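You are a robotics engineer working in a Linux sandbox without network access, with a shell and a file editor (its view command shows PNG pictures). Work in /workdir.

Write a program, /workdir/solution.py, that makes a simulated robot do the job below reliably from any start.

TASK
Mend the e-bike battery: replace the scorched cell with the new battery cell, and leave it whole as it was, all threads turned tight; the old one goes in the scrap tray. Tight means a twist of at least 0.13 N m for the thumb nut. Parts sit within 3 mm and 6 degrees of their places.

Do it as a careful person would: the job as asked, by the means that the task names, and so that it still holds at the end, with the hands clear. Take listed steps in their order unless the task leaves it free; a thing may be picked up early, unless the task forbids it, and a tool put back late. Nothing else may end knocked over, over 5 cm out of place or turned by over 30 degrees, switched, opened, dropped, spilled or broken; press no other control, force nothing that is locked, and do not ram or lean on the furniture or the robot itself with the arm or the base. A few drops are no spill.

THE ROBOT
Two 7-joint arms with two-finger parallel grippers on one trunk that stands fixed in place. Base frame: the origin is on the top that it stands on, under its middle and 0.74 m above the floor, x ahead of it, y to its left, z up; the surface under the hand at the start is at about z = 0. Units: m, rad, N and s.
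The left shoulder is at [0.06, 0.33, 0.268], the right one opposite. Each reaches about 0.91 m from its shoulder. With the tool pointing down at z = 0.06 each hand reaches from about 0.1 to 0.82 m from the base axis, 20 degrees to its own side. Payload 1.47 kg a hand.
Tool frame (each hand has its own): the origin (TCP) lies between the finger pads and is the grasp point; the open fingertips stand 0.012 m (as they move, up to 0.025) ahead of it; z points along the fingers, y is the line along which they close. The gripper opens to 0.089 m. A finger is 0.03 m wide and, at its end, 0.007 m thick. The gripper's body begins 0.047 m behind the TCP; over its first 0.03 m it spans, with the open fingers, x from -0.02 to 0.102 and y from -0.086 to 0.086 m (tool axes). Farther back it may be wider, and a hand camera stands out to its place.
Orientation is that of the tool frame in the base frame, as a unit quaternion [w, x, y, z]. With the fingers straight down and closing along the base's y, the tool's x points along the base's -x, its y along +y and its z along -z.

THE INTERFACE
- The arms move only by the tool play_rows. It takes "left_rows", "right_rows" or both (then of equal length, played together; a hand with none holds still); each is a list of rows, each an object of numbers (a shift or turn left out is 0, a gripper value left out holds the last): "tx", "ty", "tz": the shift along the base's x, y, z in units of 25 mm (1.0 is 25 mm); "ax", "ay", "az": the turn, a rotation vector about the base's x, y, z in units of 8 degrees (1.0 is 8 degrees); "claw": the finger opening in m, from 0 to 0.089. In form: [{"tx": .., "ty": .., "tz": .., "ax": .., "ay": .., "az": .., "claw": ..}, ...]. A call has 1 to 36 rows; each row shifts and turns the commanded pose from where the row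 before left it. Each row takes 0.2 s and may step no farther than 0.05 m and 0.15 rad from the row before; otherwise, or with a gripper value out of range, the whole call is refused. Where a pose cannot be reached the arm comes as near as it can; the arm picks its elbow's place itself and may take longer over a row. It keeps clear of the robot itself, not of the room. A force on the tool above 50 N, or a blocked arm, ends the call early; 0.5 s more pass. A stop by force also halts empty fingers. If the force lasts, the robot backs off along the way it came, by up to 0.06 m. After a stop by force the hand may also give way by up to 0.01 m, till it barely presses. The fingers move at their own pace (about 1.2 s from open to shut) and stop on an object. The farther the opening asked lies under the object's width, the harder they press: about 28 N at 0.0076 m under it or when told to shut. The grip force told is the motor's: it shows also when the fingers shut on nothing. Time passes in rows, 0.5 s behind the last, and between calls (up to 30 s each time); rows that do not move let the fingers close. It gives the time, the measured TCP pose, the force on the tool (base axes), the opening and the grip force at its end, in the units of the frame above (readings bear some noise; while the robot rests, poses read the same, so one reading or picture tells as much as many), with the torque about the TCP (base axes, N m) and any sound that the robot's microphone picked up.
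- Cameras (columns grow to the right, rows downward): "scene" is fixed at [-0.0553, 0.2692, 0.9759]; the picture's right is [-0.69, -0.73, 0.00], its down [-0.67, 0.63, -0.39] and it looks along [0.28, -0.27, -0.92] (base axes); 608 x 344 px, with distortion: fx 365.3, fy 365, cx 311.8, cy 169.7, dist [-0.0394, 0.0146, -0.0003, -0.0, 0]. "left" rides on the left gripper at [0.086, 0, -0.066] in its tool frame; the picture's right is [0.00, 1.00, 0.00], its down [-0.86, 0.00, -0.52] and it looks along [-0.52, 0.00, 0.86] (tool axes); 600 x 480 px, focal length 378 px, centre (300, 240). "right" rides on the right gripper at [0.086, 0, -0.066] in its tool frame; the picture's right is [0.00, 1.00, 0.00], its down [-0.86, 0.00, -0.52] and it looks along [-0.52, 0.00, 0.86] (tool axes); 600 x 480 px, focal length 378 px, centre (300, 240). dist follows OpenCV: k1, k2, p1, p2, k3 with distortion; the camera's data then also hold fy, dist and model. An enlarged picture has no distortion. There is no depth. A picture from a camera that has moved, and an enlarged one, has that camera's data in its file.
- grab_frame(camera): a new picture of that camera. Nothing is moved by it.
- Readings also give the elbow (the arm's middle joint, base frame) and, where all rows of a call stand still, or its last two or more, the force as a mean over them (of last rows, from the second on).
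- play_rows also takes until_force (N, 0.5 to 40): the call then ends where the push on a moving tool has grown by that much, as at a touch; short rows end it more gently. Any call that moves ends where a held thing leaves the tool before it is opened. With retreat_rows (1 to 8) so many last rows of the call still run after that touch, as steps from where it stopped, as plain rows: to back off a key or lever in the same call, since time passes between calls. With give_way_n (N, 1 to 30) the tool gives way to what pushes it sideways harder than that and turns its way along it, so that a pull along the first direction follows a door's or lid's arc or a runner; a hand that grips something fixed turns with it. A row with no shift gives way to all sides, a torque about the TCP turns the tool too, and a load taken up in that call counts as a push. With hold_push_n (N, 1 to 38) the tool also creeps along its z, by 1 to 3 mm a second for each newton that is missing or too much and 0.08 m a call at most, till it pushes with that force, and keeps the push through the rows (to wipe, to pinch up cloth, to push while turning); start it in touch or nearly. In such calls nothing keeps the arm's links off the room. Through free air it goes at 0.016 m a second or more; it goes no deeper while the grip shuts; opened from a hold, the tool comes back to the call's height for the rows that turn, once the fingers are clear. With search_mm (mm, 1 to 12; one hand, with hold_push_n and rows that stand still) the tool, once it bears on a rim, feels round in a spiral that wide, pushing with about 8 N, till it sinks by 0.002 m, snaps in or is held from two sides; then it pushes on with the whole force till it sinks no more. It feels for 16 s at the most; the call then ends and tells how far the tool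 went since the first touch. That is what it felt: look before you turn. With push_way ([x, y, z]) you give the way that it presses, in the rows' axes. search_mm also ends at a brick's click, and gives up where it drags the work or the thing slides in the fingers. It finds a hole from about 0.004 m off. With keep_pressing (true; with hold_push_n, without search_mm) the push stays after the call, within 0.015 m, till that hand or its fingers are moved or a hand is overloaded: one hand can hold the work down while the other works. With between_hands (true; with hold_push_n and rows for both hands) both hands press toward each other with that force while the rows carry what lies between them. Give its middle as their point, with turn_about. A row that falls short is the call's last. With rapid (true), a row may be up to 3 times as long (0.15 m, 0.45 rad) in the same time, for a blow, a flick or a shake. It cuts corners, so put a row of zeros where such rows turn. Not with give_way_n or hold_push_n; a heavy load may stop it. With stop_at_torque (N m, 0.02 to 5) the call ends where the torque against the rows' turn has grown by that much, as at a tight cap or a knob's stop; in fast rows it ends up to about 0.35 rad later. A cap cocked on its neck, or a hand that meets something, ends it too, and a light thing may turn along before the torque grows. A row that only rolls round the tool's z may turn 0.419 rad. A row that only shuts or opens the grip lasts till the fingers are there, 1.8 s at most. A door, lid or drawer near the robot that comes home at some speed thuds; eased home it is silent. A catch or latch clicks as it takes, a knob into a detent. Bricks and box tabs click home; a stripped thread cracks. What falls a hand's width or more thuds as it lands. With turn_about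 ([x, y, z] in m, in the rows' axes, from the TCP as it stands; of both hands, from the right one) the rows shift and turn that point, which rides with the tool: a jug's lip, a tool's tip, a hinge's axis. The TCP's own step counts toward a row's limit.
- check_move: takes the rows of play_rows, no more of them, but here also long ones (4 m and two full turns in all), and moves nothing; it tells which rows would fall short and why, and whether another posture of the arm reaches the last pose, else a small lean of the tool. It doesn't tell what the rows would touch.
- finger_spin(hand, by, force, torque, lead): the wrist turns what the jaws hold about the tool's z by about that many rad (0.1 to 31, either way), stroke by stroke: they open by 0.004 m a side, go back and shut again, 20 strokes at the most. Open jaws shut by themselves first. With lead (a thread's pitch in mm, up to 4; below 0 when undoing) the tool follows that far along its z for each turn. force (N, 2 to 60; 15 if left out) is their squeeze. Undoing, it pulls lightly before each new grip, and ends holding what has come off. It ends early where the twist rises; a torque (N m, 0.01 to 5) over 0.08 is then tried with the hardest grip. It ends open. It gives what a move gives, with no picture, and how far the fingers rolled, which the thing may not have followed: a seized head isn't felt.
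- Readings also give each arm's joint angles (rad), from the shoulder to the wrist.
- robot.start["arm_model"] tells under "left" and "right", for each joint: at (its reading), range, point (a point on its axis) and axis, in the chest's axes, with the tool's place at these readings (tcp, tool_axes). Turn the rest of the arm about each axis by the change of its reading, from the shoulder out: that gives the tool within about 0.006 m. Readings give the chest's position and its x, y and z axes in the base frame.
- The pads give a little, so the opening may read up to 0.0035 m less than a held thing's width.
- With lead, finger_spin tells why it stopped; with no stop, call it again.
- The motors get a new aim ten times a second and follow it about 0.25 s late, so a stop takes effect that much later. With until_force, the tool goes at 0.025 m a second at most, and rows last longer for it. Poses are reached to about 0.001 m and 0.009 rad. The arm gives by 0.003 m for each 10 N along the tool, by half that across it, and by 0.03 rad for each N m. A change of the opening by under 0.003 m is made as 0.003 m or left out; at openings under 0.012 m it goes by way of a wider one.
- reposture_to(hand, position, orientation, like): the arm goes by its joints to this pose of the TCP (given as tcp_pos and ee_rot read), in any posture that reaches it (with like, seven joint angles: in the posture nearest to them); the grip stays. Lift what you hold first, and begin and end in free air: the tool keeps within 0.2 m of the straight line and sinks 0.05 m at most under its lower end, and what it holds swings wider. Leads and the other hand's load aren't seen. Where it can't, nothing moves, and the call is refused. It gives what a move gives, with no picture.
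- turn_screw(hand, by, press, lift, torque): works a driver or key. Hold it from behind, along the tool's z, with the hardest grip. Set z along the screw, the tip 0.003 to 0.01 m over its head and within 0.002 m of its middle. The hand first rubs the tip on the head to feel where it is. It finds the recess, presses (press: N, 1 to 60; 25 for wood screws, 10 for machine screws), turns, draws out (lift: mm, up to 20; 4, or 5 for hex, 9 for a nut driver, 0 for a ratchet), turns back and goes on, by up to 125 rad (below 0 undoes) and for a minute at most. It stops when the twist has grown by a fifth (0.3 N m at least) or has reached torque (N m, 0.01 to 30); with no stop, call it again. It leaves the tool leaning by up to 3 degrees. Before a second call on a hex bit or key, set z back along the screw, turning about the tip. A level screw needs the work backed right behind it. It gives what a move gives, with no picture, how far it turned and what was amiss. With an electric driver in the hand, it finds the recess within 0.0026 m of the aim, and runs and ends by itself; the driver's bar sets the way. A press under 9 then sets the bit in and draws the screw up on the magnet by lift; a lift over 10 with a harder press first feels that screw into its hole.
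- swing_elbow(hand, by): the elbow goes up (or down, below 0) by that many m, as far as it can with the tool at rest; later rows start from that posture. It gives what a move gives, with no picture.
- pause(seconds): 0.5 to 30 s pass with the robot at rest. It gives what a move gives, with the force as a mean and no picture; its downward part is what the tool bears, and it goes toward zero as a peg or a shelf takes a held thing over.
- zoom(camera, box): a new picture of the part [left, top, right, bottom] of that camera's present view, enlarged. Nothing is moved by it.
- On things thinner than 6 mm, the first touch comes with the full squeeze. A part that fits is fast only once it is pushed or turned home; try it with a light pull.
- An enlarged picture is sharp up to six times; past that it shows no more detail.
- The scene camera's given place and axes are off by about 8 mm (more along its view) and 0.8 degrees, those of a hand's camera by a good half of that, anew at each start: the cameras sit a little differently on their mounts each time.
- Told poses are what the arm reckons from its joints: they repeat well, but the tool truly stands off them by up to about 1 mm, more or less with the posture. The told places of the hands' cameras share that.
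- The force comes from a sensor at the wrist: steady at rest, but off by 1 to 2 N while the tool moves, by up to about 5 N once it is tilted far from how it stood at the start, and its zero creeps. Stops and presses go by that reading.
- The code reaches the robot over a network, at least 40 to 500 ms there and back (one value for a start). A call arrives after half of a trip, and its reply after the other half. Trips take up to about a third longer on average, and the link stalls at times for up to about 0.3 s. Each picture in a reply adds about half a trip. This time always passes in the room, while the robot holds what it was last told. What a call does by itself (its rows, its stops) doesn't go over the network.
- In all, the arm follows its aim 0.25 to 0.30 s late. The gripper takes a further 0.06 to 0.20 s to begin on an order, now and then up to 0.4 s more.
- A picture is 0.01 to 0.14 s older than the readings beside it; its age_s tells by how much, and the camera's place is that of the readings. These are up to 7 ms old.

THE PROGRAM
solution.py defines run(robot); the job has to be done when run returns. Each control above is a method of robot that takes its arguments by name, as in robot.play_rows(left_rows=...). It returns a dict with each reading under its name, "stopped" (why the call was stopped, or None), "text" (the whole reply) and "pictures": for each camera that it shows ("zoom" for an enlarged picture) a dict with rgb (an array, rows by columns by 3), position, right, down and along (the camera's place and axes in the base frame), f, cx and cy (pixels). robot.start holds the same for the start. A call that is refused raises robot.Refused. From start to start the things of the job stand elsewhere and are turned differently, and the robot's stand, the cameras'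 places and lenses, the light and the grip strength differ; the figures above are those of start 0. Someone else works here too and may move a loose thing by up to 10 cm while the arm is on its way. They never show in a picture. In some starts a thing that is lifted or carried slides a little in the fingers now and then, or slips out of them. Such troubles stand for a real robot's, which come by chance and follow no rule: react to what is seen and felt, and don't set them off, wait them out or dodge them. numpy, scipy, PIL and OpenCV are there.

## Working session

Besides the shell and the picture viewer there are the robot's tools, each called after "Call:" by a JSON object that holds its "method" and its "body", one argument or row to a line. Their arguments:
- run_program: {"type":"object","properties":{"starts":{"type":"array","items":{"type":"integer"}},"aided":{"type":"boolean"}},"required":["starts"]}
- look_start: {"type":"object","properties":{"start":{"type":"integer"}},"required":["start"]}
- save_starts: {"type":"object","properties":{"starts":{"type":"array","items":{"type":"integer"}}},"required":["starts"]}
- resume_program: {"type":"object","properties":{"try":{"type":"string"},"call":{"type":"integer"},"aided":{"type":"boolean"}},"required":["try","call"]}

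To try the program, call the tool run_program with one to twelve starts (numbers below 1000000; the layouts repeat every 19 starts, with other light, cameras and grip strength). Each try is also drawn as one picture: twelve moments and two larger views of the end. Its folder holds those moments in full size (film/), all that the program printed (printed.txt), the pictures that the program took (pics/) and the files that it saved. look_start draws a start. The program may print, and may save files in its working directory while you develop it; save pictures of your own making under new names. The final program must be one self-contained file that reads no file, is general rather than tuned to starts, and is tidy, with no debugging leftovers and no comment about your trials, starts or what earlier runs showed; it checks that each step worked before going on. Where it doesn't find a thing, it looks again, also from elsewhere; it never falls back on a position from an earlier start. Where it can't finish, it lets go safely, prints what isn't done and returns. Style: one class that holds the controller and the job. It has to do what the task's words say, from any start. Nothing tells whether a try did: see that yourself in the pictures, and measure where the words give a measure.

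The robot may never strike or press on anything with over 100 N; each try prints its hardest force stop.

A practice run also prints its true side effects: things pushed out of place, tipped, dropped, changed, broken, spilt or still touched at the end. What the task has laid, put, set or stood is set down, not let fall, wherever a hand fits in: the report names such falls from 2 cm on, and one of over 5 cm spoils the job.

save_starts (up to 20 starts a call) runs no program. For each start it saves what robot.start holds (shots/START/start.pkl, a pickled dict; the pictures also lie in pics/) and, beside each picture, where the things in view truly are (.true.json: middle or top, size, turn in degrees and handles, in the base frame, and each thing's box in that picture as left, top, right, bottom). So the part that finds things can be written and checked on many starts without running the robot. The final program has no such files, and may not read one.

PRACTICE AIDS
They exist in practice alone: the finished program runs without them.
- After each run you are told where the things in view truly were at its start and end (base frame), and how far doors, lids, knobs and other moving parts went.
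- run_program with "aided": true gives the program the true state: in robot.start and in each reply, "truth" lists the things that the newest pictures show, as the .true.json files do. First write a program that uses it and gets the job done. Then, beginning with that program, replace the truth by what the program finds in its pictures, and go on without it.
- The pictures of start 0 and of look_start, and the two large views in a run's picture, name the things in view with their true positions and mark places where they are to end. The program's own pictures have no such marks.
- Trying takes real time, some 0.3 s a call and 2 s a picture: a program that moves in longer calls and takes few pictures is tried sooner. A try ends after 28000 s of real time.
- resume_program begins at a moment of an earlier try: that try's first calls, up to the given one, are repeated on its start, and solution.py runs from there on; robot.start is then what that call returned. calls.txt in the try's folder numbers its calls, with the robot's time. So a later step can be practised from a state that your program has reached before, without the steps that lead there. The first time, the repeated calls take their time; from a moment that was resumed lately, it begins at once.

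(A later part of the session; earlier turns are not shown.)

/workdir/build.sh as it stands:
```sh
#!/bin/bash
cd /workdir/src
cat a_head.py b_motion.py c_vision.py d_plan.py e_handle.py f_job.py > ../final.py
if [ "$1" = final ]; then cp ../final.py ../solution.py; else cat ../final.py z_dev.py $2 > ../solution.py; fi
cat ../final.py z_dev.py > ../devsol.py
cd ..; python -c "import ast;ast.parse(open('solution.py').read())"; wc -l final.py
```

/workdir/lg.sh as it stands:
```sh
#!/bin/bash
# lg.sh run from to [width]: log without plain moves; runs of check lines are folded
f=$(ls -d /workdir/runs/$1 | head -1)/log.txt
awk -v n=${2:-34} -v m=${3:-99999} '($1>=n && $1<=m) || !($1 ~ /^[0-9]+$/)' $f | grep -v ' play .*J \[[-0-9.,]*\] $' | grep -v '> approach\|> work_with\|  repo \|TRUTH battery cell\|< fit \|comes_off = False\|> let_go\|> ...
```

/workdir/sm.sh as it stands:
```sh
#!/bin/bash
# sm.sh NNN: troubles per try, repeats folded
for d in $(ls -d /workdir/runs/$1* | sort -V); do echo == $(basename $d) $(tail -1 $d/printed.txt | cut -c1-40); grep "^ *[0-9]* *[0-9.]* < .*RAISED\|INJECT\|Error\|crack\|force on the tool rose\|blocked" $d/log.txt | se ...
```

```bash
cd /workdir && cat tmp/s1.py; python tmp/s1.py 2>&1 | tail -70
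```

```text
import glob,re,sys
for d in sorted(glob.glob('runs/0[3-9]*/log.txt')):
    L=open(d).read().split('\n'); out=open(d.replace('log.txt','printed.txt')).read().strip()[:60]
    t0=None; inj=-99
    for i,l in enumerate(L):
        p=l.split()
        if len(p)<3 or not p[0].isdigit(): continue
        if 'INJECT' in l: inj=int(p[0])
        if '< pick = True' in l or 'comes_off = True' in l: t0=float(p[1])
        if 'held thing left' in l and int(p[0])-inj>3:
            nm=next((re.search('RAISED the (.*) slipped',m) for m in L[i:i+6] if 'slipped' in m),None)
            at=re.search(r'at (\[.*?\])',l).group(1); row=re.search(r'play (\d+).*stopped in row (\d+)',l)
            rec=[m for m in L[i:i+60] if '< spot' in m]
            print(d[5:-8],p[0],nm and nm.group(1),'dt %.0f'%(float(p[1])-(t0 or 0)),row and row.group(2)+'/'+row.group(1),at,'|',out[:50])
032_start198 129 second nut dt 14 15/15 [0.39, -0.4207, 0.0475] | Stopped because there is no way to the first nut. 
032_start204 346 cover dt 3 9/14 [0.2153, -0.0055, 0.1954] | The battery is mended.
032_start204 371 cover dt 36 11/13 [0.1382, 0.0495, 0.1613] | The battery is mended.
039_start198 152 bar dt 37 5/5 [0.2749, 0.08, 0.1272] | The battery is mended.
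039_start202 51 cover dt 3 12/16 [0.3164, 0.154, 0.1316] | The battery is mended.
039_start202 290 old cell dt 4 15/22 [0.1789, -0.0563, 0.1408] | The battery is mended.
039_start202 488 new cell dt 12 11/26 [0.1191, 0.1224, 0.1805] | The battery is mended.
042_start211 52 cover dt 5 18/36 [0.3237, -0.179, 0.1315] | The battery is mended.
042_start211 198 new cell dt 29 3/3 [0.1283, -0.0194, 0.1264] | The battery is mended.
042_start211 257 new cell dt 23 3/3 [0.3997, -0.3394, 0.0841] | The battery is mended.
042_start213 151 bar dt 3 11/14 [0.1408, 0.0921, 0.0609] | Stopped because there is no way to the bar. Not do
042_start214 254 bar dt 2 6/23 [0.516, -0.0817, 0.116] | The battery is mended.
045_start229 246 bar dt 34 5/5 [0.3907, 0.0101, 0.0497] | The battery is mended.
045_start229 335 first nut dt 2 8/17 [0.1955, 0.0223, 0.0718] | The battery is mended.
045_start233 198 new cell dt 3 9/13 [0.3085, 0.142, 0.1804] | The battery is mended.
046_start245 88 first nut dt 3 1/29 [0.2759, -0.1074, 0.1453] | Stopped because the second nut does not go into it
046_start246 204 new cell dt 1 1/12 [0.2334, 0.1968, 0.1047] | The battery is mended.
046_start248 49 cover dt 8 34/36 [0.4029, -0.3643, 0.1285] | The battery is mended.
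048_start255 85 first nut dt 2 4/4 [0.2747, -0.0572, 0.1445] | The battery is mended.
048_start255 285 second nut dt 42 20/20 [0.5499, -0.3699, 0.0475] | The battery is mended.
049_start256 129 second nut dt 8 19/36 [0.1865, 0.011, 0.07] | CRASH  calls')
                           ^^^^^^^^
049_start266 176 old cell dt 5 18/30 [0.1599, -0.0328, 0.1102] | CRASH  calls')
                           ^^^^^^^^
049_start266 309 second nut dt 7 27/36 [0.2745, -0.0787, 0.0815] | CRASH  calls')
                           ^^^^^^^^
049_start266 355 second nut dt 2 5/32 [0.2989, -0.1679, 0.0689] | CRASH  calls')
                           ^^^^^^^^
```

```bash
cd /workdir && ./build.sh && timeout 500 python mock.py q 0 3 9 2>&1 | tail -12
```

```text
1523 final.py
layout 0 Stopped because the right arm finds no way into its posture. Not done: take the cover off; take the first nut off; take the second nut off; take the bar off; find the scorched cell; put the scorched cell in the scrap tray; fit the new cell; put the bar back on; put the second nut back on; put the first nut back on; put the cover back on
    [] 0s
layout 3 Stopped because the right arm finds no way into its posture. Not done: take the cover off; take the first nut off; take the second nut off; take the bar off; find the scorched cell; put the scorched cell in the scrap tray; fit the new cell; put the bar back on; put the second nut back on; put the first nut back on; put the cover back on
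    [] 0s
layout 9 Stopped because the right arm finds no way into its posture. Not done: take the cover off; take the first nut off; take the second nut off; take the bar off; find the scorched cell; put the scorched cell in the scrap tray; fit the new cell; put the bar back on; put the second nut back on; put the first nut back on; put the cover back on
    [] 0s
```

Call:
{"method": "run_program", "body": {
  "starts": [273,274,275,276,277,278,279,280,281,282,283,284],
  "aided": true
}}

```text
start 273: the program ran to its end; ended at 651 s after 492 calls; force stops 2, the hardest at 60 N; side effects: none; picture: runs/051_start273/film.png
truly, at the start (base frame, m): battery cell middle [0.066, 0.16, 0.035], turned 60.0 degrees; battery cover middle [0.175, 0.13, 0.06], turned -90.0 degrees; pack scrap top [0.142, -0.151, 0.004], turned -112.0 degrees; battery leaflet middle [0.405, 0.244, 0.133], turned -73.0 degrees
truly, at the end (base frame, m): 
Stopped because the right arm fell short. Not done: put the second nut back on; put the first nut back on; put the cover back on

start 274: the program ran to its end; ended at 850 s after 366 calls; force stops 0; side effects: none; picture: runs/051_start274/film.png
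truly, at the start (base frame, m): battery cell middle [0.442, 0.303, 0.035], turned 10.0 degrees; battery cover middle [0.275, 0.08, 0.06], turned -90.0 degrees; pack scrap top [0.257, -0.247, 0.004], turned -81.0 degrees; battery leaflet middle [0.483, 0.001, 0.133], turned -92.0 degrees; scrap tray middle [0.257, -0.247, 0.013], turned -81.0 degrees; cell block middle [0.275, 0.41, 0.011], turned -90.0 degrees
truly, at the end (base frame, m): battery cell middle [0.276, 0.092, 0.043], turned 102.0 degrees; battery cover middle [0.275, 0.08, 0.06], turned -90.0 degrees; scorched cell middle [0.257, -0.249, 0.039], turned -158.0 degrees; pack scrap top [0.257, -0.247, 0.004], turned -81.0 degrees; scrap tray middle [0.257, -0.247, 0.013], turned -81.0 degrees
The battery is mended.

start 275: the program ran to its end; ended at 930 s after 397 calls; force stops 0; side effects: none; picture: runs/051_start275/film.png
truly, at the start (base frame, m): battery cell middle [0.149, 0.305, 0.035], turned 153.0 degrees; battery cover middle [0.275, 0.13, 0.06], turned -90.0 degrees; pack scrap top [0.143, -0.111, 0.004], turned -57.0 degrees; cell block middle [0.275, 0.46, 0.011], turned -90.0 degrees; battery leaflet middle [0.485, 0.001, 0.133], turned -70.0 degrees
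truly, at the end (base frame, m): battery cell middle [0.275, 0.142, 0.043], turned -117.0 degrees; battery cover middle [0.275, 0.13, 0.06], turned -90.0 degrees; scorched cell middle [0.143, -0.111, 0.039], turned -111.0 degrees; pack scrap top [0.143, -0.111, 0.004], turned -57.0 degrees
The battery is mended.

start 276: the program ran to its end; ended at 811 s after 361 calls; force stops 0; side effects: none; picture: runs/051_start276/film.png
truly, at the start (base frame, m): battery cell middle [0.211, 0.025, 0.035], turned 41.0 degrees; battery cover middle [0.275, 0.03, 0.06], turned -90.0 degrees; pack scrap top [0.146, -0.098, 0.004], turned 10.0 degrees; battery leaflet middle [0.495, -0.024, 0.133], turned -91.0 degrees; cell block middle [0.275, 0.36, 0.011], turned -90.0 degrees; scrap tray middle [0.146, -0.098, 0.013], turned 10.0 degrees
truly, at the end (base frame, m): battery cell middle [0.275, 0.042, 0.043], turned 19.0 degrees; battery cover middle [0.275, 0.03, 0.06], turned -90.0 degrees; scorched cell middle [0.148, -0.098, 0.039], turned -111.0 degrees; pack scrap top [0.146, -0.098, 0.004], turned 10.0 degrees; battery leaflet middle [0.495, -0.024, 0.133], turned -91.0 degrees
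The battery is mended.

start 277: the program ran to its end; ended at 995 s after 481 calls; force stops 0; side effects: none; picture: runs/051_start277/film.png
truly, at the start (base frame, m): battery cell middle [0.032, 0.243, 0.035], turned 152.0 degrees; battery cover middle [0.175, 0.13, 0.06], turned -90.0 degrees; pack scrap top [0.105, -0.154, 0.004], turned -126.0 degrees; battery leaflet middle [0.441, 0.09, 0.133], turned -84.0 degrees
truly, at the end (base frame, m): battery cell middle [0.175, 0.142, 0.043], turned -59.0 degrees; battery cover middle [0.175, 0.13, 0.06], turned -90.0 degrees; scorched cell middle [0.103, -0.155, 0.039], turned -104.0 degrees; pack scrap top [0.105, -0.154, 0.004], turned -126.0 degrees
The battery is mended.

start 278: the program ran to its end; ended at 913 s after 395 calls; force stops 0; side effects: none; picture: runs/051_start278/film.png
truly, at the start (base frame, m): battery cell middle [0.026, 0.244, 0.035], turned 63.0 degrees; battery cover middle [0.225, 0.13, 0.06], turned -90.0 degrees; pack scrap top [0.147, -0.187, 0.004], turned -54.0 degrees; battery leaflet middle [0.508, 0.011, 0.133], turned -101.0 degrees; cell block middle [0.225, 0.46, 0.011], turned -90.0 degrees; scrap tray middle [0.147, -0.187, 0.013], turned -54.0 degrees
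truly, at the end (base frame, m): battery cell middle [0.225, 0.142, 0.043], turned -93.0 degrees; battery cover middle [0.225, 0.13, 0.06], turned -90.0 degrees; scorched cell middle [0.147, -0.185, 0.039], turned -121.0 degrees; pack scrap top [0.147, -0.187, 0.004], turned -54.0 degrees
The battery is mended.

start 279: the program ran to its end; ended at 799 s after 400 calls; force stops 0; side effects: none; picture: runs/051_start279/film.png
truly, at the start (base frame, m): battery cover middle [0.225, 0.18, 0.06], turned -90.0 degrees; pack scrap top [0.209, -0.077, 0.004], turned -110.0 degrees; battery leaflet middle [0.484, 0.25, 0.133], turned -82.0 degrees; scrap tray middle [0.209, -0.077, 0.013], turned -110.0 degrees; cell block middle [0.225, 0.51, 0.011], turned -90.0 degrees
truly, at the end (base frame, m): 
The battery is mended.

start 280: the program ran to its end; ended at 745 s after 367 calls; force stops 0; side effects: none; picture: runs/051_start280/film.png
truly, at the start (base frame, m): battery cell middle [0.154, 0.226, 0.035], turned -45.0 degrees; battery cover middle [0.275, 0.03, 0.06], turned -90.0 degrees; pack scrap top [0.376, 0.003, 0.004], turned 89.0 degrees; battery leaflet middle [0.581, -0.081, 0.133], turned -100.0 degrees; scrap tray middle [0.376, 0.003, 0.013], turned 89.0 degrees; cell block middle [0.275, 0.36, 0.011], turned -90.0 degrees
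truly, at the end (base frame, m): battery cell middle [0.275, 0.043, 0.043], turned -54.0 degrees; battery cover middle [0.275, 0.03, 0.06], turned -90.0 degrees; scorched cell middle [0.377, 0.005, 0.039], turned -133.0 degrees; pack scrap top [0.376, 0.003, 0.004], turned 89.0 degrees; battery leaflet middle [0.581, -0.081, 0.133], turned -100.0 degrees
The battery is mended.

start 281: the program ran to its end; ended at 752 s after 350 calls; force stops 0; side effects: none; picture: runs/051_start281/film.png
truly, at the start (base frame, m): battery cell middle [0.33, 0.149, 0.035], turned 93.0 degrees; battery cover middle [0.225, 0.08, 0.06], turned -90.0 degrees; pack scrap top [0.199, -0.169, 0.004], turned -90.0 degrees; battery leaflet middle [0.495, 0.021, 0.133], turned -78.0 degrees; scrap tray middle [0.199, -0.169, 0.013], turned -90.0 degrees
truly, at the end (base frame, m): battery cell middle [0.225, 0.092, 0.043], turned 34.0 degrees; battery cover middle [0.225, 0.08, 0.06], turned -90.0 degrees; scorched cell middle [0.2, -0.168, 0.039], turned -131.0 degrees; pack scrap top [0.199, -0.169, 0.004], turned -90.0 degrees; scrap tray middle [0.199, -0.169, 0.013], turned -90.0 degrees
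The battery is mended.

start 282: the program ran to its end; ended at 731 s after 379 calls; force stops 0; side effects: none; picture: runs/051_start282/film.png
truly, at the start (base frame, m): battery cell middle [0.178, 0.048, 0.035], turned 148.0 degrees; battery cover middle [0.275, 0.03, 0.06], turned -90.0 degrees; pack scrap top [0.157, -0.16, 0.004], turned -65.0 degrees; battery leaflet middle [0.52, 0.039, 0.133], turned -75.0 degrees; cell block middle [0.275, 0.36, 0.011], turned -90.0 degrees; scrap tray middle [0.157, -0.16, 0.013], turned -65.0 degrees
truly, at the end (base frame, m): battery cell middle [0.275, 0.042, 0.043], turned 120.0 degrees; battery cover middle [0.275, 0.03, 0.06], turned -90.0 degrees; scorched cell middle [0.158, -0.161, 0.039], turned -121.0 degrees; pack scrap top [0.157, -0.16, 0.004], turned -65.0 degrees
The battery is mended.

start 283: the program ran to its end; ended at 791 s after 379 calls; force stops 0; side effects: none; picture: runs/051_start283/film.png
truly, at the start (base frame, m): battery cell middle [0.188, 0.028, 0.035], turned 70.0 degrees; battery cover middle [0.275, 0.03, 0.06], turned -90.0 degrees; pack scrap top [0.159, -0.239, 0.004], turned -96.0 degrees; battery leaflet middle [0.583, -0.027, 0.133], turned -100.0 degrees; cell block middle [0.275, 0.36, 0.011], turned -90.0 degrees; scrap tray middle [0.159, -0.239, 0.013], turned -96.0 degrees
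truly, at the end (base frame, m): battery cell middle [0.275, 0.042, 0.043], turned 44.0 degrees; battery cover middle [0.275, 0.03, 0.06], turned -90.0 degrees; scorched cell middle [0.167, -0.232, 0.039], turned -131.0 degrees; pack scrap top [0.159, -0.239, 0.004], turned -96.0 degrees; scrap tray middle [0.159, -0.239, 0.013], turned -96.0 degrees
The battery is mended.

start 284: the program ran to its end; ended at 840 s after 376 calls; force stops 0; side effects: none; picture: runs/051_start284/film.png
truly, at the start (base frame, m): battery cell middle [0.233, 0.197, 0.035], turned 17.0 degrees; battery cover middle [0.175, 0.03, 0.06], turned -90.0 degrees; pack scrap top [0.299, -0.229, 0.004], turned -51.0 degrees; battery leaflet middle [0.505, 0.106, 0.133], turned -93.0 degrees; scrap tray middle [0.299, -0.229, 0.013], turned -51.0 degrees; cell block middle [0.175, 0.36, 0.011], turned -90.0 degrees
truly, at the end (base frame, m): battery cell middle [0.175, 0.042, 0.043], turned -9.0 degrees; battery cover middle [0.175, 0.03, 0.06], turned -90.0 degrees; scorched cell middle [0.297, -0.229, 0.039], turned -163.0 degrees; pack scrap top [0.299, -0.229, 0.004], turned -51.0 degrees; scrap tray middle [0.299, -0.229, 0.013], turned -51.0 degrees
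The battery is mended.
```

```bash
cd /workdir && ./sm.sh 051; grep -n 'def reposture' -A3 mock.py; ./lg.sh 051_start273 1 1000 220 | grep -n 'RAISED\|slipped\|stopped in row [0-9]*: [^t]' | head -30
```

```text
== 051_start273 Stopped because the right arm fell short
332 the right arm fell short; 370 !! stopped in row 9 (right hand): the arm was blocked (arm near the robot's body); the commanded pose is n; 370 the right hand was stopped on its way; 401 the right arm fell short; 406 the right hand was stopped on its way; 410 the second nut slipped; 442 the right arm fell short; 447 the second nut slipped; 479 the right arm fell short
== 051_start274 The battery is mended.
== 051_start275 The battery is mended.
== 051_start276 The battery is mended.
== 051_start277 The battery is mended.
305 the bar does not go into its seat
== 051_start278 The battery is mended.
== 051_start279 The battery is mended.
== 051_start280 The battery is mended.
== 051_start281 The battery is mended.
== 051_start282 The battery is mended.
242 the fingers missed the second nut
== 051_start283 The battery is mended.
== 051_start284 The battery is mended.
198 the new cell slipped
24:    def reposture(s,tool,joints): s.aim=tool; s.aim_axes=tool_axes(s.aim)
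25-    def ease_elbow(s,path): return False
26-    def work_with(s,hand):
27-        if hand!=s.hand: s.stand_ready(); s.hand=hand; s.reposture(pose((*(s.posts[hand]+[.32,0]),.38),-180),0)
133: 332 509.3 < touch_down RAISED the right arm fell short
134: 332 509.3 < seat RAISED the right arm fell short
135: 332 509.3 < screw_on RAISED the right arm fell short
136: 332 509.3 < put_on RAISED the right arm fell short
158: 370 547.0 < screw_on RAISED the right hand was stopped on its way
159: 370 547.0 < put_on RAISED the right hand was stopped on its way
171: 401 574.1 < pick RAISED the right arm fell short
172: 401 574.1 < fetch RAISED the right arm fell short
173: 401 574.1 < put_on RAISED the right arm fell short
179: 406 578.0 < approach RAISED the right hand was stopped on its way
180: 406 578.0 < put RAISED the right hand was stopped on its way
181: 406 578.0 < put_aside RAISED the right hand was stopped on its way
182: 406 578.0 < recover RAISED the right hand was stopped on its way
187: 410 581.0 < approach RAISED the second nut slipped out of the fingers
188: 410 581.0 < put RAISED the second nut slipped out of the fingers
189: 410 581.0 < put_aside RAISED the second nut slipped out of the fingers
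190: 410 581.0 < recover RAISED the second nut slipped out of the fingers
202: 442 606.6 < pick RAISED the right arm fell short
203: 442 606.6 < fetch RAISED the right arm fell short
204: 442 606.6 < put_on RAISED the right arm fell short
210: 447 610.6 < approach RAISED the second nut slipped out of the fingers
211: 447 610.6 < put RAISED the second nut slipped out of the fingers
212: 447 610.6 < put_aside RAISED the second nut slipped out of the fingers
213: 447 610.6 < recover RAISED the second nut slipped out of the fingers
224: 479 636.2 < pick RAISED the right arm fell short
225: 479 636.2 < fetch RAISED the right arm fell short
226: 479 636.2 < put_on RAISED the right arm fell short
232: 484 640.2 < approach RAISED the right hand was stopped on its way
233: 484 640.2 < put RAISED the right hand was stopped on its way
234: 484 640.2 < put_aside RAISED the right hand was stopped on its way
```

```bash
cd /workdir && sed -i 's/    def reposture(s,tool,joints): s.aim=tool; s.aim_axes=tool_axes(s.aim)/    def reposture(s,tool,joints): s.aim=tool; s.aim_axes=tool_axes(s.aim); return True/' mock.py; awk '$1>=300 && $1<=412' runs/051_start273/log.txt | grep -v '> approach\|< fit\|TRUTH battery cell' | sed 's/  */ /g; s/\[ /[/g; s/ \]/]/g' | cut -c1-330 | awk '/check:/{c++; if(c<=2) print; next} {if(c>2) print "   ..." c " checks"; c=0; print}'
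```

```text
 300 481.9 play 28 aim [0.175 0.1301 0.1414 -90.006 -0.4453] at [0.1753, 0.13, 0.1409] w 0.0239 g 27.9 F [-0.3, 0.4, -1.4] J [1.0,0.1,0.4,2.2,-0.1,0.9,-0.2] 
 300 481.9 < approach = [[0.175 0.1301 0.1414 -90.006 -0.4453], [0.175 0.1301 0.1053 -90.006 -0.4453]] 
 300 481.9 > measure_load
 302 482.9 play 1 aim [0.175 0.1287 0.141 -90.006 0.7988] at [0.1751, 0.129, 0.1412] w 0.0239 g 27.9 F [-0.1, 0.4, -1.1] J [1.0,0.1,0.4,2.2,-0.1,0.8,-0.2] 
 303 485.7 play 14 {'until_force': 3.0} aim [0.175 0.1287 0.0872 -90.006 0.7988] at [0.1754, 0.129, 0.1059] w 0.0239 g 28.0 F [-0.2, 0.5, -1.0] J [1.0,0.2,0.4,2.2,-0.1,0.7,-0.2] !! stopped in row 11 (right hand): the force on the tool changed by as much as was asked; the commanded pose now lies on the row's line, as far along as
 303 485.7 < touch_down [0.175 0.1287 0.1052 -90.006 0.7988] = 0.000678 
 303 485.7 < seat = [[0.175 0.1301 0.1414 -90.006 -0.4453], [0.175 0.1301 0.1053 -90.006 -0.4453]] (0.6s)
 303 485.7 > let_go
 304 487.1 play 1 aim [0.1754 0.129 0.1059 -89.8391 0.8102] at [0.1754, 0.129, 0.1059] w 0.0452 g 0.1 F [-0.1, 0.6, -0.5] J [1.0,0.2,0.4,2.2,-0.1,0.7,-0.2] 
 305 488.4 play 3 aim [0.1754 0.1274 0.2159 -89.8391 0.8102] at [0.1751, 0.1267, 0.2155] w 0.0452 g 0.0 F [-0.5, 0.6, -0.8] J [0.9,0.0,0.4,2.1,-0.0,1.0,-0.2] 
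 305 488.4 > put_on second nut
 305 488.4 > fetch second nut 0
 305 488.4 > work_with right
 305 488.4 > pick second nut ~ 0.04
 306 489.4 play 1 aim [0.1754 0.1274 0.2159 -89.8391 0.8102] at [0.175, 0.1267, 0.2158] w 0.0401 g 0.1 F [-0.2, 0.8, -0.9] J [0.9,0.0,0.4,2.1,-0.0,1.0,-0.2] 
 308 492.0 play 9 aim [0.2701 0.1304 0.1075 -99.5266 0.] at [0.2695, 0.1304, 0.1078] w 0.0401 g 0.0 F [-0.6, 0.4, -0.5] J [0.9,0.3,0.3,2.1,-0.1,0.8,-0.2] 
 308 492.0 < approach = [[0.2701 0.1304 0.1075 -99.5266 0.], [0.2701 0.1304 0.0675 -99.5266 0.], [0.2701 0.1304 0.0275 -99.5266 0.], [0.2701 0.1304 0.0495 -99.5266 0.], [0.2701 0.1304 0.0495 -99.5266 0.]] 
 308 492.0 > find second nut
 309 492.0 < spot second nut [<view 309>] [0.2701 0.1304 0.006 -180. 0.] 0.14 = [[0.2701 0.1303 0.006 -180. 0.], 1] 
 309 492.0 > work_with right
 311 493.2 play 1 aim [0.2701 0.1303 0.0675 -99.5266 0.] at [0.2712, 0.1306, 0.0684] w 0.0401 g 0.0 F [-0.2, 0.3, -0.4] J [0.9,0.4,0.3,2.1,-0.2,0.7,-0.1] 
 313 494.2 play 1 aim [0.2701 0.1303 0.0635 -99.5266 0.] at [0.2697, 0.1312, 0.0636] w 0.0401 g 0.0 F [0.0, 0.6, -0.4] J [0.9,0.4,0.3,2.1,-0.2,0.7,-0.2] 
 314 496.4 play 8 {'until_force': 4} aim [0.2701 0.1303 0.0275 -99.5266 0.] at [0.2707, 0.1311, 0.0276] w 0.0401 g 0.0 F [-0.3, 0.7, -0.6] J [0.9,0.5,0.3,2.1,-0.2,0.6,-0.1] 
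 315 497.8 play 1 aim [0.2701 0.1303 0.0275 -99.5266 0.] at [0.2707, 0.1311, 0.0275] w 0.0199 g 28.0 F [-0.4, 0.6, -0.7] J [0.9,0.5,0.3,2.1,-0.2,0.6,-0.1] 
 316 499.4 play 5 {'until_force': 38} aim [0.2701 0.1303 0.0495 -99.5266 0.] at [0.2701, 0.1305, 0.0502] w 0.0199 g 28.1 F [-0.3, 0.4, -1.1] J [0.9,0.4,0.3,2.1,-0.2,0.7,-0.1] 
 317 500.3 play 1 aim [0.2701 0.1303 0.0495 -99.5266 0.] at [0.2701, 0.1306, 0.0499] w 0.0199 g 28.2 F [-0.7, 0.6, -1.0] J [0.9,0.4,0.3,2.1,-0.2,0.7,-0.1] 
 317 500.3 < pick = True 
 317 500.3 > screw_on second nut
 318 500.3 > seat ~ 0.007
 319 500.3 check: right hand would fall short: row 15, 16, 17, 18, 19, 20, 21, 22 (row 15: the arm would meet the robot's body; short by 0.0 m and 0.122 rad; another posture of the arm reaches the last pose)
 320 500.3 check: right hand would fall short: row 13, 14, 15, 16, 17, 18, 19, 20 (row 13: the arm would meet the robot's body; short by 0.0 m and 0.122 rad; another posture of the arm reaches the last pose)
   ...8 checks
 328 505.2 play 14 aim [0.1748 0.267 0.1445 -130.8807 0.] at [0.1752, 0.2677, 0.1449] w 0.0199 g 27.7 F [-0.1, 0.5, -0.8] J [1.2,0.6,0.3,1.5,-0.1,1.1,0.6] 
 328 505.2 < approach = [[0.1748 0.267 0.1445 -130.8807 0.], [0.1748 0.267 0.1145 -130.8807 0.], [0.1748 0.267 0.1145 -250.8807 0.], [0.1748 0.267 0.1445 -250.8807 0.]] (0.6s)
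 328 505.2 > measure_load
 330 506.2 play 1 aim [0.1748 0.267 0.1446 -130.8807 0.] at [0.1739, 0.2669, 0.1444] w 0.0199 g 27.6 F [0.1, 0.2, -0.6] J [1.2,0.6,0.2,1.5,-0.1,1.1,0.6] 
 331 508.2 play 12 {'until_force': 3.0} aim [0.1748 0.267 0.0965 -130.8807 0.] at [0.1749, 0.2672, 0.1222] w 0.0199 g 28.0 F [-0.2, 0.2, -0.9] J [1.2,0.6,0.2,1.6,-0.2,1.0,0.6] !! right hand out of reach, approached as far as the arm can: row 7 (row 7: the arm would meet the robot's body; short by 0.004 m and 0.0 rad)
 332 509.3 paus 0 {'seconds': 0.5} aim [0.1748 0.267 0.0965 -130.8807 0.] at [0.1749, 0.2673, 0.1223] w 0.0199 g 27.4 F [-0.2, 0.2, -0.8] J [1.2,0.6,0.2,1.6,-0.2,1.0,0.6] 
 332 509.3 < touch_down RAISED the right arm fell short
 332 509.3 < seat RAISED the right arm fell short
 332 509.3 < screw_on RAISED the right arm fell short
 332 509.3 < put_on RAISED the right arm fell short
 332 509.3 > recover
 332 509.3 > put_aside
 332 509.3 > put ~
 334 510.2 play 1 aim [0.1749 0.2673 0.1223 -131.2259 -0.0097] at [0.1748, 0.2673, 0.1223] w 0.0199 g 27.5 F [-0.1, 0.2, -0.7] J [1.2,0.6,0.2,1.6,-0.2,1.0,0.6] 
 336 515.8 play 20 aim [0.27 0.15 0.0475 -104.9738 0.] at [0.2693, 0.1499, 0.0465] w 0.0199 g 27.7 F [-0.8, 0.7, -1.1] J [0.9,0.4,0.2,2.0,-0.2,0.7,-0.0] 
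 336 515.8 < approach = [[0.27 0.15 0.0475 -104.9738 0.], [0.27 0.15 0.0275 -104.9738 0.], [0.27 0.15 0.1075 -104.9738 0.], [0.27 0.15 0.0275 -104.9738 0.]] (0.9s)
 337 517.8 play 10 {'until_force': 3.0} aim [0.27 0.15 0.0095 -104.9738 0.] at [0.2695, 0.15, 0.0275] w 0.0199 g 27.8 F [0.1, 0.3, -0.4] J [1.0,0.5,0.2,2.0,-0.2,0.6,-0.0] !! stopped in row 7 (right hand): the force on the tool changed by as much as was asked; the commanded pose now lies on the row's line, as far along as the too
 337 517.8 < touch_down [0.27 0.15 0.0275 -104.9738 0.] = 5.408e-08 
 337 517.8 > let_go
 338 519.0 play 1 aim [0.2695 0.15 0.0275 -104.7927 -0.1399] at [0.2695, 0.15, 0.0274] w 0.0401 g 0.0 F [-0.1, 0.5, -0.5] J [1.0,0.5,0.2,2.0,-0.2,0.6,-0.0] 
 339 520.1 play 2 aim [0.2695 0.1502 0.1075 -104.7927 -0.1399] at [0.269, 0.149, 0.1073] w 0.0401 g 0.0 F [-0.4, 0.8, -0.7] J [0.9,0.3,0.3,2.0,-0.1,0.8,-0.1] 
 339 520.1 < put = True (0.9s)
 339 520.1 > find second nut
 340 520.1 < spot second nut [<view 340>] [0.2695 0.1499 0.006 -104.7927 0.] 0.14 = [[0.2692 0.1492 0.006 -180. 0.], 1] 
 340 520.1 > work_with right
 340 520.1 > put_on second nut
 340 520.1 > fetch second nut 0
 340 520.1 > work_with right
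 340 520.1 > pick second nut ~ 0.04
 341 521.2 play 1 aim [0.2693 0.1494 0.1081 -104.7551 0.1458] at [0.2693, 0.1496, 0.1075] w 0.0401 g 0.0 F [-0.2, 0.5, -1.0] J [0.9,0.3,0.3,2.0,-0.1,0.8,-0.1] 
 343 523.0 play 5 aim [0.2692 0.1492 0.1075 -98.5809 0.] at [0.2693, 0.1496, 0.1073] w 0.0401 g 0.1 F [-0.4, 0.5, -0.5] J [0.9,0.3,0.3,2.0,-0.1,0.8,-0.2] 
 343 523.0 < approach = [[0.2692 0.1492 0.1075 -98.5809 0.], [0.2692 0.1492 0.0675 -98.5809 0.], [0.2692 0.1492 0.0275 -98.5809 0.], [0.2692 0.1492 0.0495 -98.5809 0.], [0.2692 0.1492 0.0495 -98.5809 0.]] 
 343 523.0 > find second nut
 344 523.0 < spot second nut [<view 344>] [0.2692 0.1492 0.006 -180. 0.] 0.14 = [[0.2692 0.1492 0.006 -180. 0.], 1] 
 344 523.0 > work_with right
 346 524.2 play 1 aim [0.2692 0.1492 0.0675 -98.5809 0.] at [0.2695, 0.1497, 0.0679] w 0.0401 g 0.0 F [-0.2, 0.6, -0.2] J [0.9,0.4,0.3,2.0,-0.2,0.7,-0.2] 
 348 525.2 play 1 aim [0.2692 0.1492 0.0635 -98.5809 0.] at [0.2694, 0.1497, 0.0635] w 0.0401 g 0.0 F [-0.9, 0.6, -0.6] J [0.9,0.4,0.3,2.0,-0.2,0.7,-0.2] 
 349 527.5 play 8 {'until_force': 4} aim [0.2692 0.1492 0.0275 -98.5809 0.] at [0.2696, 0.1492, 0.0278] w 0.0401 g 0.1 F [-0.1, 0.2, -0.4] J [0.9,0.5,0.2,2.0,-0.2,0.6,-0.1] 
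 350 528.9 play 1 aim [0.2692 0.1492 0.0275 -98.5809 0.] at [0.2696, 0.1493, 0.0279] w 0.0203 g 27.8 F [-0.3, 0.4, -0.2] J [0.9,0.5,0.2,2.0,-0.2,0.6,-0.1] 
 351 530.5 play 5 {'until_force': 38} aim [0.2692 0.1492 0.0495 -98.5809 0.] at [0.2701, 0.1495, 0.0498] w 0.0203 g 28.0 F [-0.3, 0.3, -1.1] J [0.9,0.4,0.3,2.0,-0.2,0.7,-0.1] 
 352 531.3 play 1 aim [0.2692 0.1492 0.0495 -98.5809 0.] at [0.2698, 0.1496, 0.0494] w 0.0203 g 28.0 F [-0.1, 0.6, -1.0] J [0.9,0.4,0.3,2.0,-0.2,0.7,-0.1] 
 352 531.3 < pick = True 
 352 531.3 > screw_on second nut
 353 531.3 > seat ~ 0.007
 354 531.3 check: right hand would fall short: row 14, 15, 16, 17, 18, 19, 20, 21 (row 14: the arm would meet the robot's body; short by 0.0 m and 0.122 rad; another posture of the arm reaches the last pose)
 355 531.3 check: right hand would fall short: row 13, 14, 15, 16, 17, 18, 19, 20 (row 13: the arm would meet the robot's body; short by 0.0 m and 0.122 rad; another posture of the arm reaches the last pose)
   ...9 checks
 364 536.4 play 14 aim [0.1748 0.267 0.1445 -130.8807 0.] at [0.1747, 0.267, 0.1445] w 0.0203 g 28.0 F [0.0, 0.6, -0.7] J [1.2,0.6,0.2,1.5,-0.1,1.1,0.6] 
 364 536.4 < approach = [[0.1748 0.267 0.1445 -130.8807 0.], [0.1748 0.267 0.1145 -130.8807 0.], [0.1748 0.267 0.1145 -250.8807 0.], [0.1748 0.267 0.1445 -250.8807 0.]] (0.6s)
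 364 536.4 > measure_load
 366 537.4 play 1 aim [0.1748 0.267 0.1443 -130.8807 0.] at [0.1748, 0.2668, 0.1445] w 0.0203 g 27.6 F [-0.2, 0.7, -0.7] J [1.2,0.6,0.2,1.5,-0.1,1.1,0.6] 
 367 539.7 play 12 {'until_force': 3.0} aim [0.1748 0.267 0.0965 -130.8807 0.] at [0.175, 0.2675, 0.1197] w 0.0203 g 27.4 F [-0.3, 0.3, 0.1] J [1.2,0.6,0.2,1.6,-0.1,1.0,0.6] !! stopped in row 8 (right hand): the force on the tool changed by as much as was asked; the commanded pose now lies on the row's line, as far along as the 
 367 539.7 < touch_down [0.1748 0.267 0.1145 -130.8807 0.] = 0.0052 
 367 539.7 < seat = [[0.1748 0.267 0.1445 -130.8807 0.], [0.1748 0.267 0.1145 -130.8807 0.], [0.1748 0.267 0.1145 -250.8807 0.], [0.1748 0.267 0.1445 -250.8807 0.]] (0.7s)
 368 542.3 play 5 aim [0.1748 0.267 0.1189 -130.8807 0.] at [0.1748, 0.2672, 0.1187] w 0.0203 g 27.5 F [-1.3, 2.4, -0.4] J [1.2,0.6,0.2,1.6,-0.1,1.0,0.6] 
 369 544.1 play 6 {'stop_at_torque': 0.1} aim [0.1748 0.267 0.1186 -250.8807 0.] at [0.1748, 0.2673, 0.1185] w 0.0203 g 28.1 F [-0.7, 5.4, -0.5] J [1.5,0.6,-0.1,1.6,0.1,1.0,2.6] 
 370 547.0 play 10 aim [0.1748 0.267 0.1186 -130.8807 0.] at [0.1755, 0.2668, 0.1195] w 0.0283 g 0.2 F [-0.4, 0.2, -0.4] J [1.2,0.6,0.2,1.6,-0.1,1.0,0.9] !! stopped in row 9 (right hand): the arm was blocked (arm near the robot's body); the commanded pose is now the measured one
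 370 547.0 < screw_on RAISED the right hand was stopped on its way
 370 547.0 < put_on RAISED the right hand was stopped on its way
 370 547.0 > recover
 371 548.0 play 1 aim [0.1755 0.2668 0.1195 -150.0928 0.3618] at [0.1754, 0.2669, 0.1195] w 0.0405 g 0.0 F [-0.2, 0.0, -0.4] J [1.2,0.6,0.2,1.6,-0.1,1.0,0.9] 
 372 549.6 play 1 aim [0.1753 0.2667 0.16 -150.0928 0.3618] at [0.1755, 0.266, 0.159] w 0.0405 g 0.0 F [-0.2, 0.6, -0.5] J [1.2,0.5,0.2,1.5,-0.1,1.1,0.9] 
 372 549.6 > put_on second nut
 372 549.6 > fetch second nut 0
 372 549.6 > work_with right
 372 549.6 > pick second nut ~ 0.04
 373 551.3 play 1 aim [0.1753 0.2667 0.16 -150.0928 0.3618] at [0.1756, 0.2663, 0.1599] w 0.0405 g 0.2 F [-0.1, 0.5, -0.6] J [1.2,0.5,0.2,1.5,-0.1,1.1,0.9] 
 375 552.2 play 1 aim [0.1753 0.2667 0.16 -150.0928 0.3618] at [0.1756, 0.2662, 0.1598] w 0.0405 g 0.0 F [-0.4, 0.6, -0.8] J [1.2,0.5,0.2,1.5,-0.1,1.1,0.9] 
 376 552.2 check: right hand would fall short: row 7, 8, 9, 10, 11, 12, 13 (row 7: the arm would meet the robot's body; short by 0.0 m and 0.087 rad; another posture of the arm reaches the last pose)
 377 552.2 check: right hand would fall short: row 7, 8, 9, 10, 11, 12, 13 (row 7: the arm would meet the robot's body; short by 0.0 m and 0.087 rad; another posture of the arm reaches the last pose)
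   ...9 checks
 386 558.3 play 20 aim [0.1748 0.267 0.1945 -250.8807 0.] at [0.1757, 0.2665, 0.1939] w 0.0405 g 0.1 F [0.0, 0.2, -0.6] J [1.4,0.5,-0.0,1.5,0.0,1.2,2.6] 
 386 558.3 < approach = [[0.1748 0.267 0.1945 -250.8807 0.], [0.1748 0.267 0.1545 -250.8807 0.], [0.1748 0.267 0.1145 -250.8807 0.], [0.1748 0.267 0.1145 -160.8807 0.], [0.1748 0.267 0.1365 -160.8807 0.], [0.1748 0.267 0.1365 -160.8807 0.]] (0.7s)
 386 558.3 > find second nut
 387 558.3 TRUTH contact rail [0.175, 0.13, 0.083] -90.0 0
 387 558.3 TRUTH thumb nut [0.175, 0.267, 0.098] -95.0 0
 387 558.3 < spot second nut [<view 387>] [0.1748 0.267 0.093 0. 0.] 0.14 = [[0.1737 0.269 0.093 0. 0.], 1] 
 387 558.3 > work_with right
 389 560.2 play 1 aim [0.1737 0.269 0.1545 -250.8807 0.] at [0.1735, 0.2697, 0.156] w 0.0405 g 0.0 F [-0.3, 0.2, -0.9] J [1.4,0.5,-0.0,1.5,0.0,1.1,2.6] 
 391 561.3 play 1 aim [0.1737 0.269 0.1505 -250.8807 0.] at [0.1742, 0.2688, 0.1501] w 0.0405 g 0.2 F [-0.4, 0.5, -0.7] J [1.4,0.5,-0.0,1.5,0.0,1.1,2.6] 
 392 563.5 play 8 {'until_force': 4} aim [0.1737 0.269 0.1145 -250.8807 0.] at [0.1739, 0.2693, 0.114] w 0.0405 g 0.0 F [-0.4, 0.1, -0.6] J [1.4,0.6,-0.0,1.6,0.0,1.0,2.6] 
 393 565.8 play 1 aim [0.1737 0.269 0.1145 -250.8807 0.] at [0.1741, 0.2694, 0.114] w 0.0199 g 27.6 F [0.0, 0.6, -0.3] J [1.4,0.6,-0.0,1.6,0.0,1.0,2.6] 
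 395 566.7 play 1 aim [0.1739 0.269 0.1145 -250.8807 0.] at [0.1741, 0.2694, 0.114] w 0.0199 g 27.8 F [0.1, 0.6, -0.3] J [1.4,0.6,-0.0,1.6,0.0,1.0,2.6] 
 396 569.0 play 6 aim [0.1737 0.269 0.1145 -160.8807 0.] at [0.1743, 0.2684, 0.1129] w 0.0401 g 0.0 F [-0.2, 0.3, -0.4] J [1.2,0.6,0.2,1.6,-0.2,1.0,1.2] 
 397 570.4 play 1 aim [0.1737 0.269 0.1145 -160.8807 0.] at [0.175, 0.2675, 0.1137] w 0.0199 g 27.5 F [-0.1, -3.0, 0.4] J [1.2,0.6,0.2,1.6,-0.2,1.0,1.2] 
 399 571.3 play 1 aim [0.1744 0.2668 0.1145 -160.8807 0.] at [0.175, 0.2674, 0.1137] w 0.0199 g 27.9 F [-0.4, 0.7, -0.6] J [1.2,0.6,0.2,1.6,-0.2,1.0,1.2] 
 400 573.0 play 5 {'until_force': 38} aim [0.1744 0.2668 0.1365 -160.8807 0.] at [0.1737, 0.2669, 0.118] w 0.0196 g 27.4 F [1.3, 18.5, -29.2] J [1.2,0.6,0.2,1.6,-0.2,1.0,1.1] 
 401 574.1 paus 0 {'seconds': 0.5} aim [0.1744 0.2668 0.1365 -160.8807 0.] at [0.1737, 0.2669, 0.118] w 0.0196 g 27.9 F [1.4, 18.6, -29.2] J [1.2,0.6,0.2,1.6,-0.2,1.0,1.1] 
 401 574.1 < pick RAISED the right arm fell short
 401 574.1 < fetch RAISED the right arm fell short
 401 574.1 < put_on RAISED the right arm fell short
 401 574.1 > recover
 401 574.1 > put_aside
 401 574.1 > put ~
 403 575.0 play 1 aim [0.1744 0.2668 0.1365 -160.8807 0.] at [0.1737, 0.2669, 0.1181] w 0.0196 g 28.3 F [1.6, 18.7, -29.3] J [1.2,0.6,0.2,1.6,-0.2,1.0,1.1] 
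 404 576.0 paus 0 {'seconds': 0.5} aim [0.1744 0.2668 0.1365 -160.8807 0.] at [0.1737, 0.2669, 0.1181] w 0.0196 g 27.8 F [1.4, 18.6, -29.2] J [1.2,0.6,0.2,1.6,-0.2,1.0,1.1] 
 406 578.0 play 18 aim [0.27 0.15 0.0475 -104.9738 0.] at [0.1734, 0.2669, 0.1183] w 0.0196 g 27.9 F [-1.1, -0.3, 0.3] J [1.2,0.6,0.2,1.5,-0.2,1.0,1.1] !! stopped in row 3 (right hand): the force on the tool passed its limit at 59 N (the readings are from after the stop); the commanded pose is now the measured one
 406 578.0 < approach RAISED the right hand was stopped on its way
 406 578.0 < put RAISED the right hand was stopped on its way
 406 578.0 < put_aside RAISED the right hand was stopped on its way
 406 578.0 < recover RAISED the right hand was stopped on its way
 406 578.0 > recover
 406 578.0 > put_aside
 406 578.0 > put ~
 408 578.9 play 1 aim [0.1734 0.2669 0.1183 -161.2391 -0.8275] at [0.1735, 0.2667, 0.1183] w 0.0196 g 27.7 F [-0.9, 1.6, -0.8] J [1.2,0.6,0.2,1.6,-0.2,1.0,1.1] 
 410 581.0 play 22 aim [0.27 0.15 0.0475 -104.9738 0.] at [0.1746, 0.2664, 0.1749] w 0.0 g 22.7 F [-0.5, 0.4, -0.3] J [1.2,0.5,0.3,1.5,-0.1,1.1,1.1] !! stopped in row 4 (right hand): the held thing left the tool; the commanded pose is now the measured one
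 410 581.0 < approach RAISED the second nut slipped out of the fingers
 410 581.0 < put RAISED the second nut slipped out of the fingers
 410 581.0 < put_aside RAISED the second nut slipped out of the fingers
 410 581.0 < recover RAISED the second nut slipped out of the fingers
 410 581.0 > recover
 411 582.4 play 1 aim [0.1746 0.2664 0.1749 -161.2458 -0.5464] at [0.1743, 0.2663, 0.1749] w 0.0401 g 0.1 F [-0.4, 0.2, -0.7] J [1.2,0.5,0.3,1.5,-0.1,1.1,1.1] 
 412 583.2 play 1 aim [0.1746 0.2664 0.1749 -161.2458 -0.5464] at [0.1743, 0.2663, 0.1749] w 0.0401 g 0.1 F [-0.4, 0.3, -0.5] J [1.2,0.5,0.3,1.5,-0.1,1.1,1.1] 
 412 583.2 > find second nut
```

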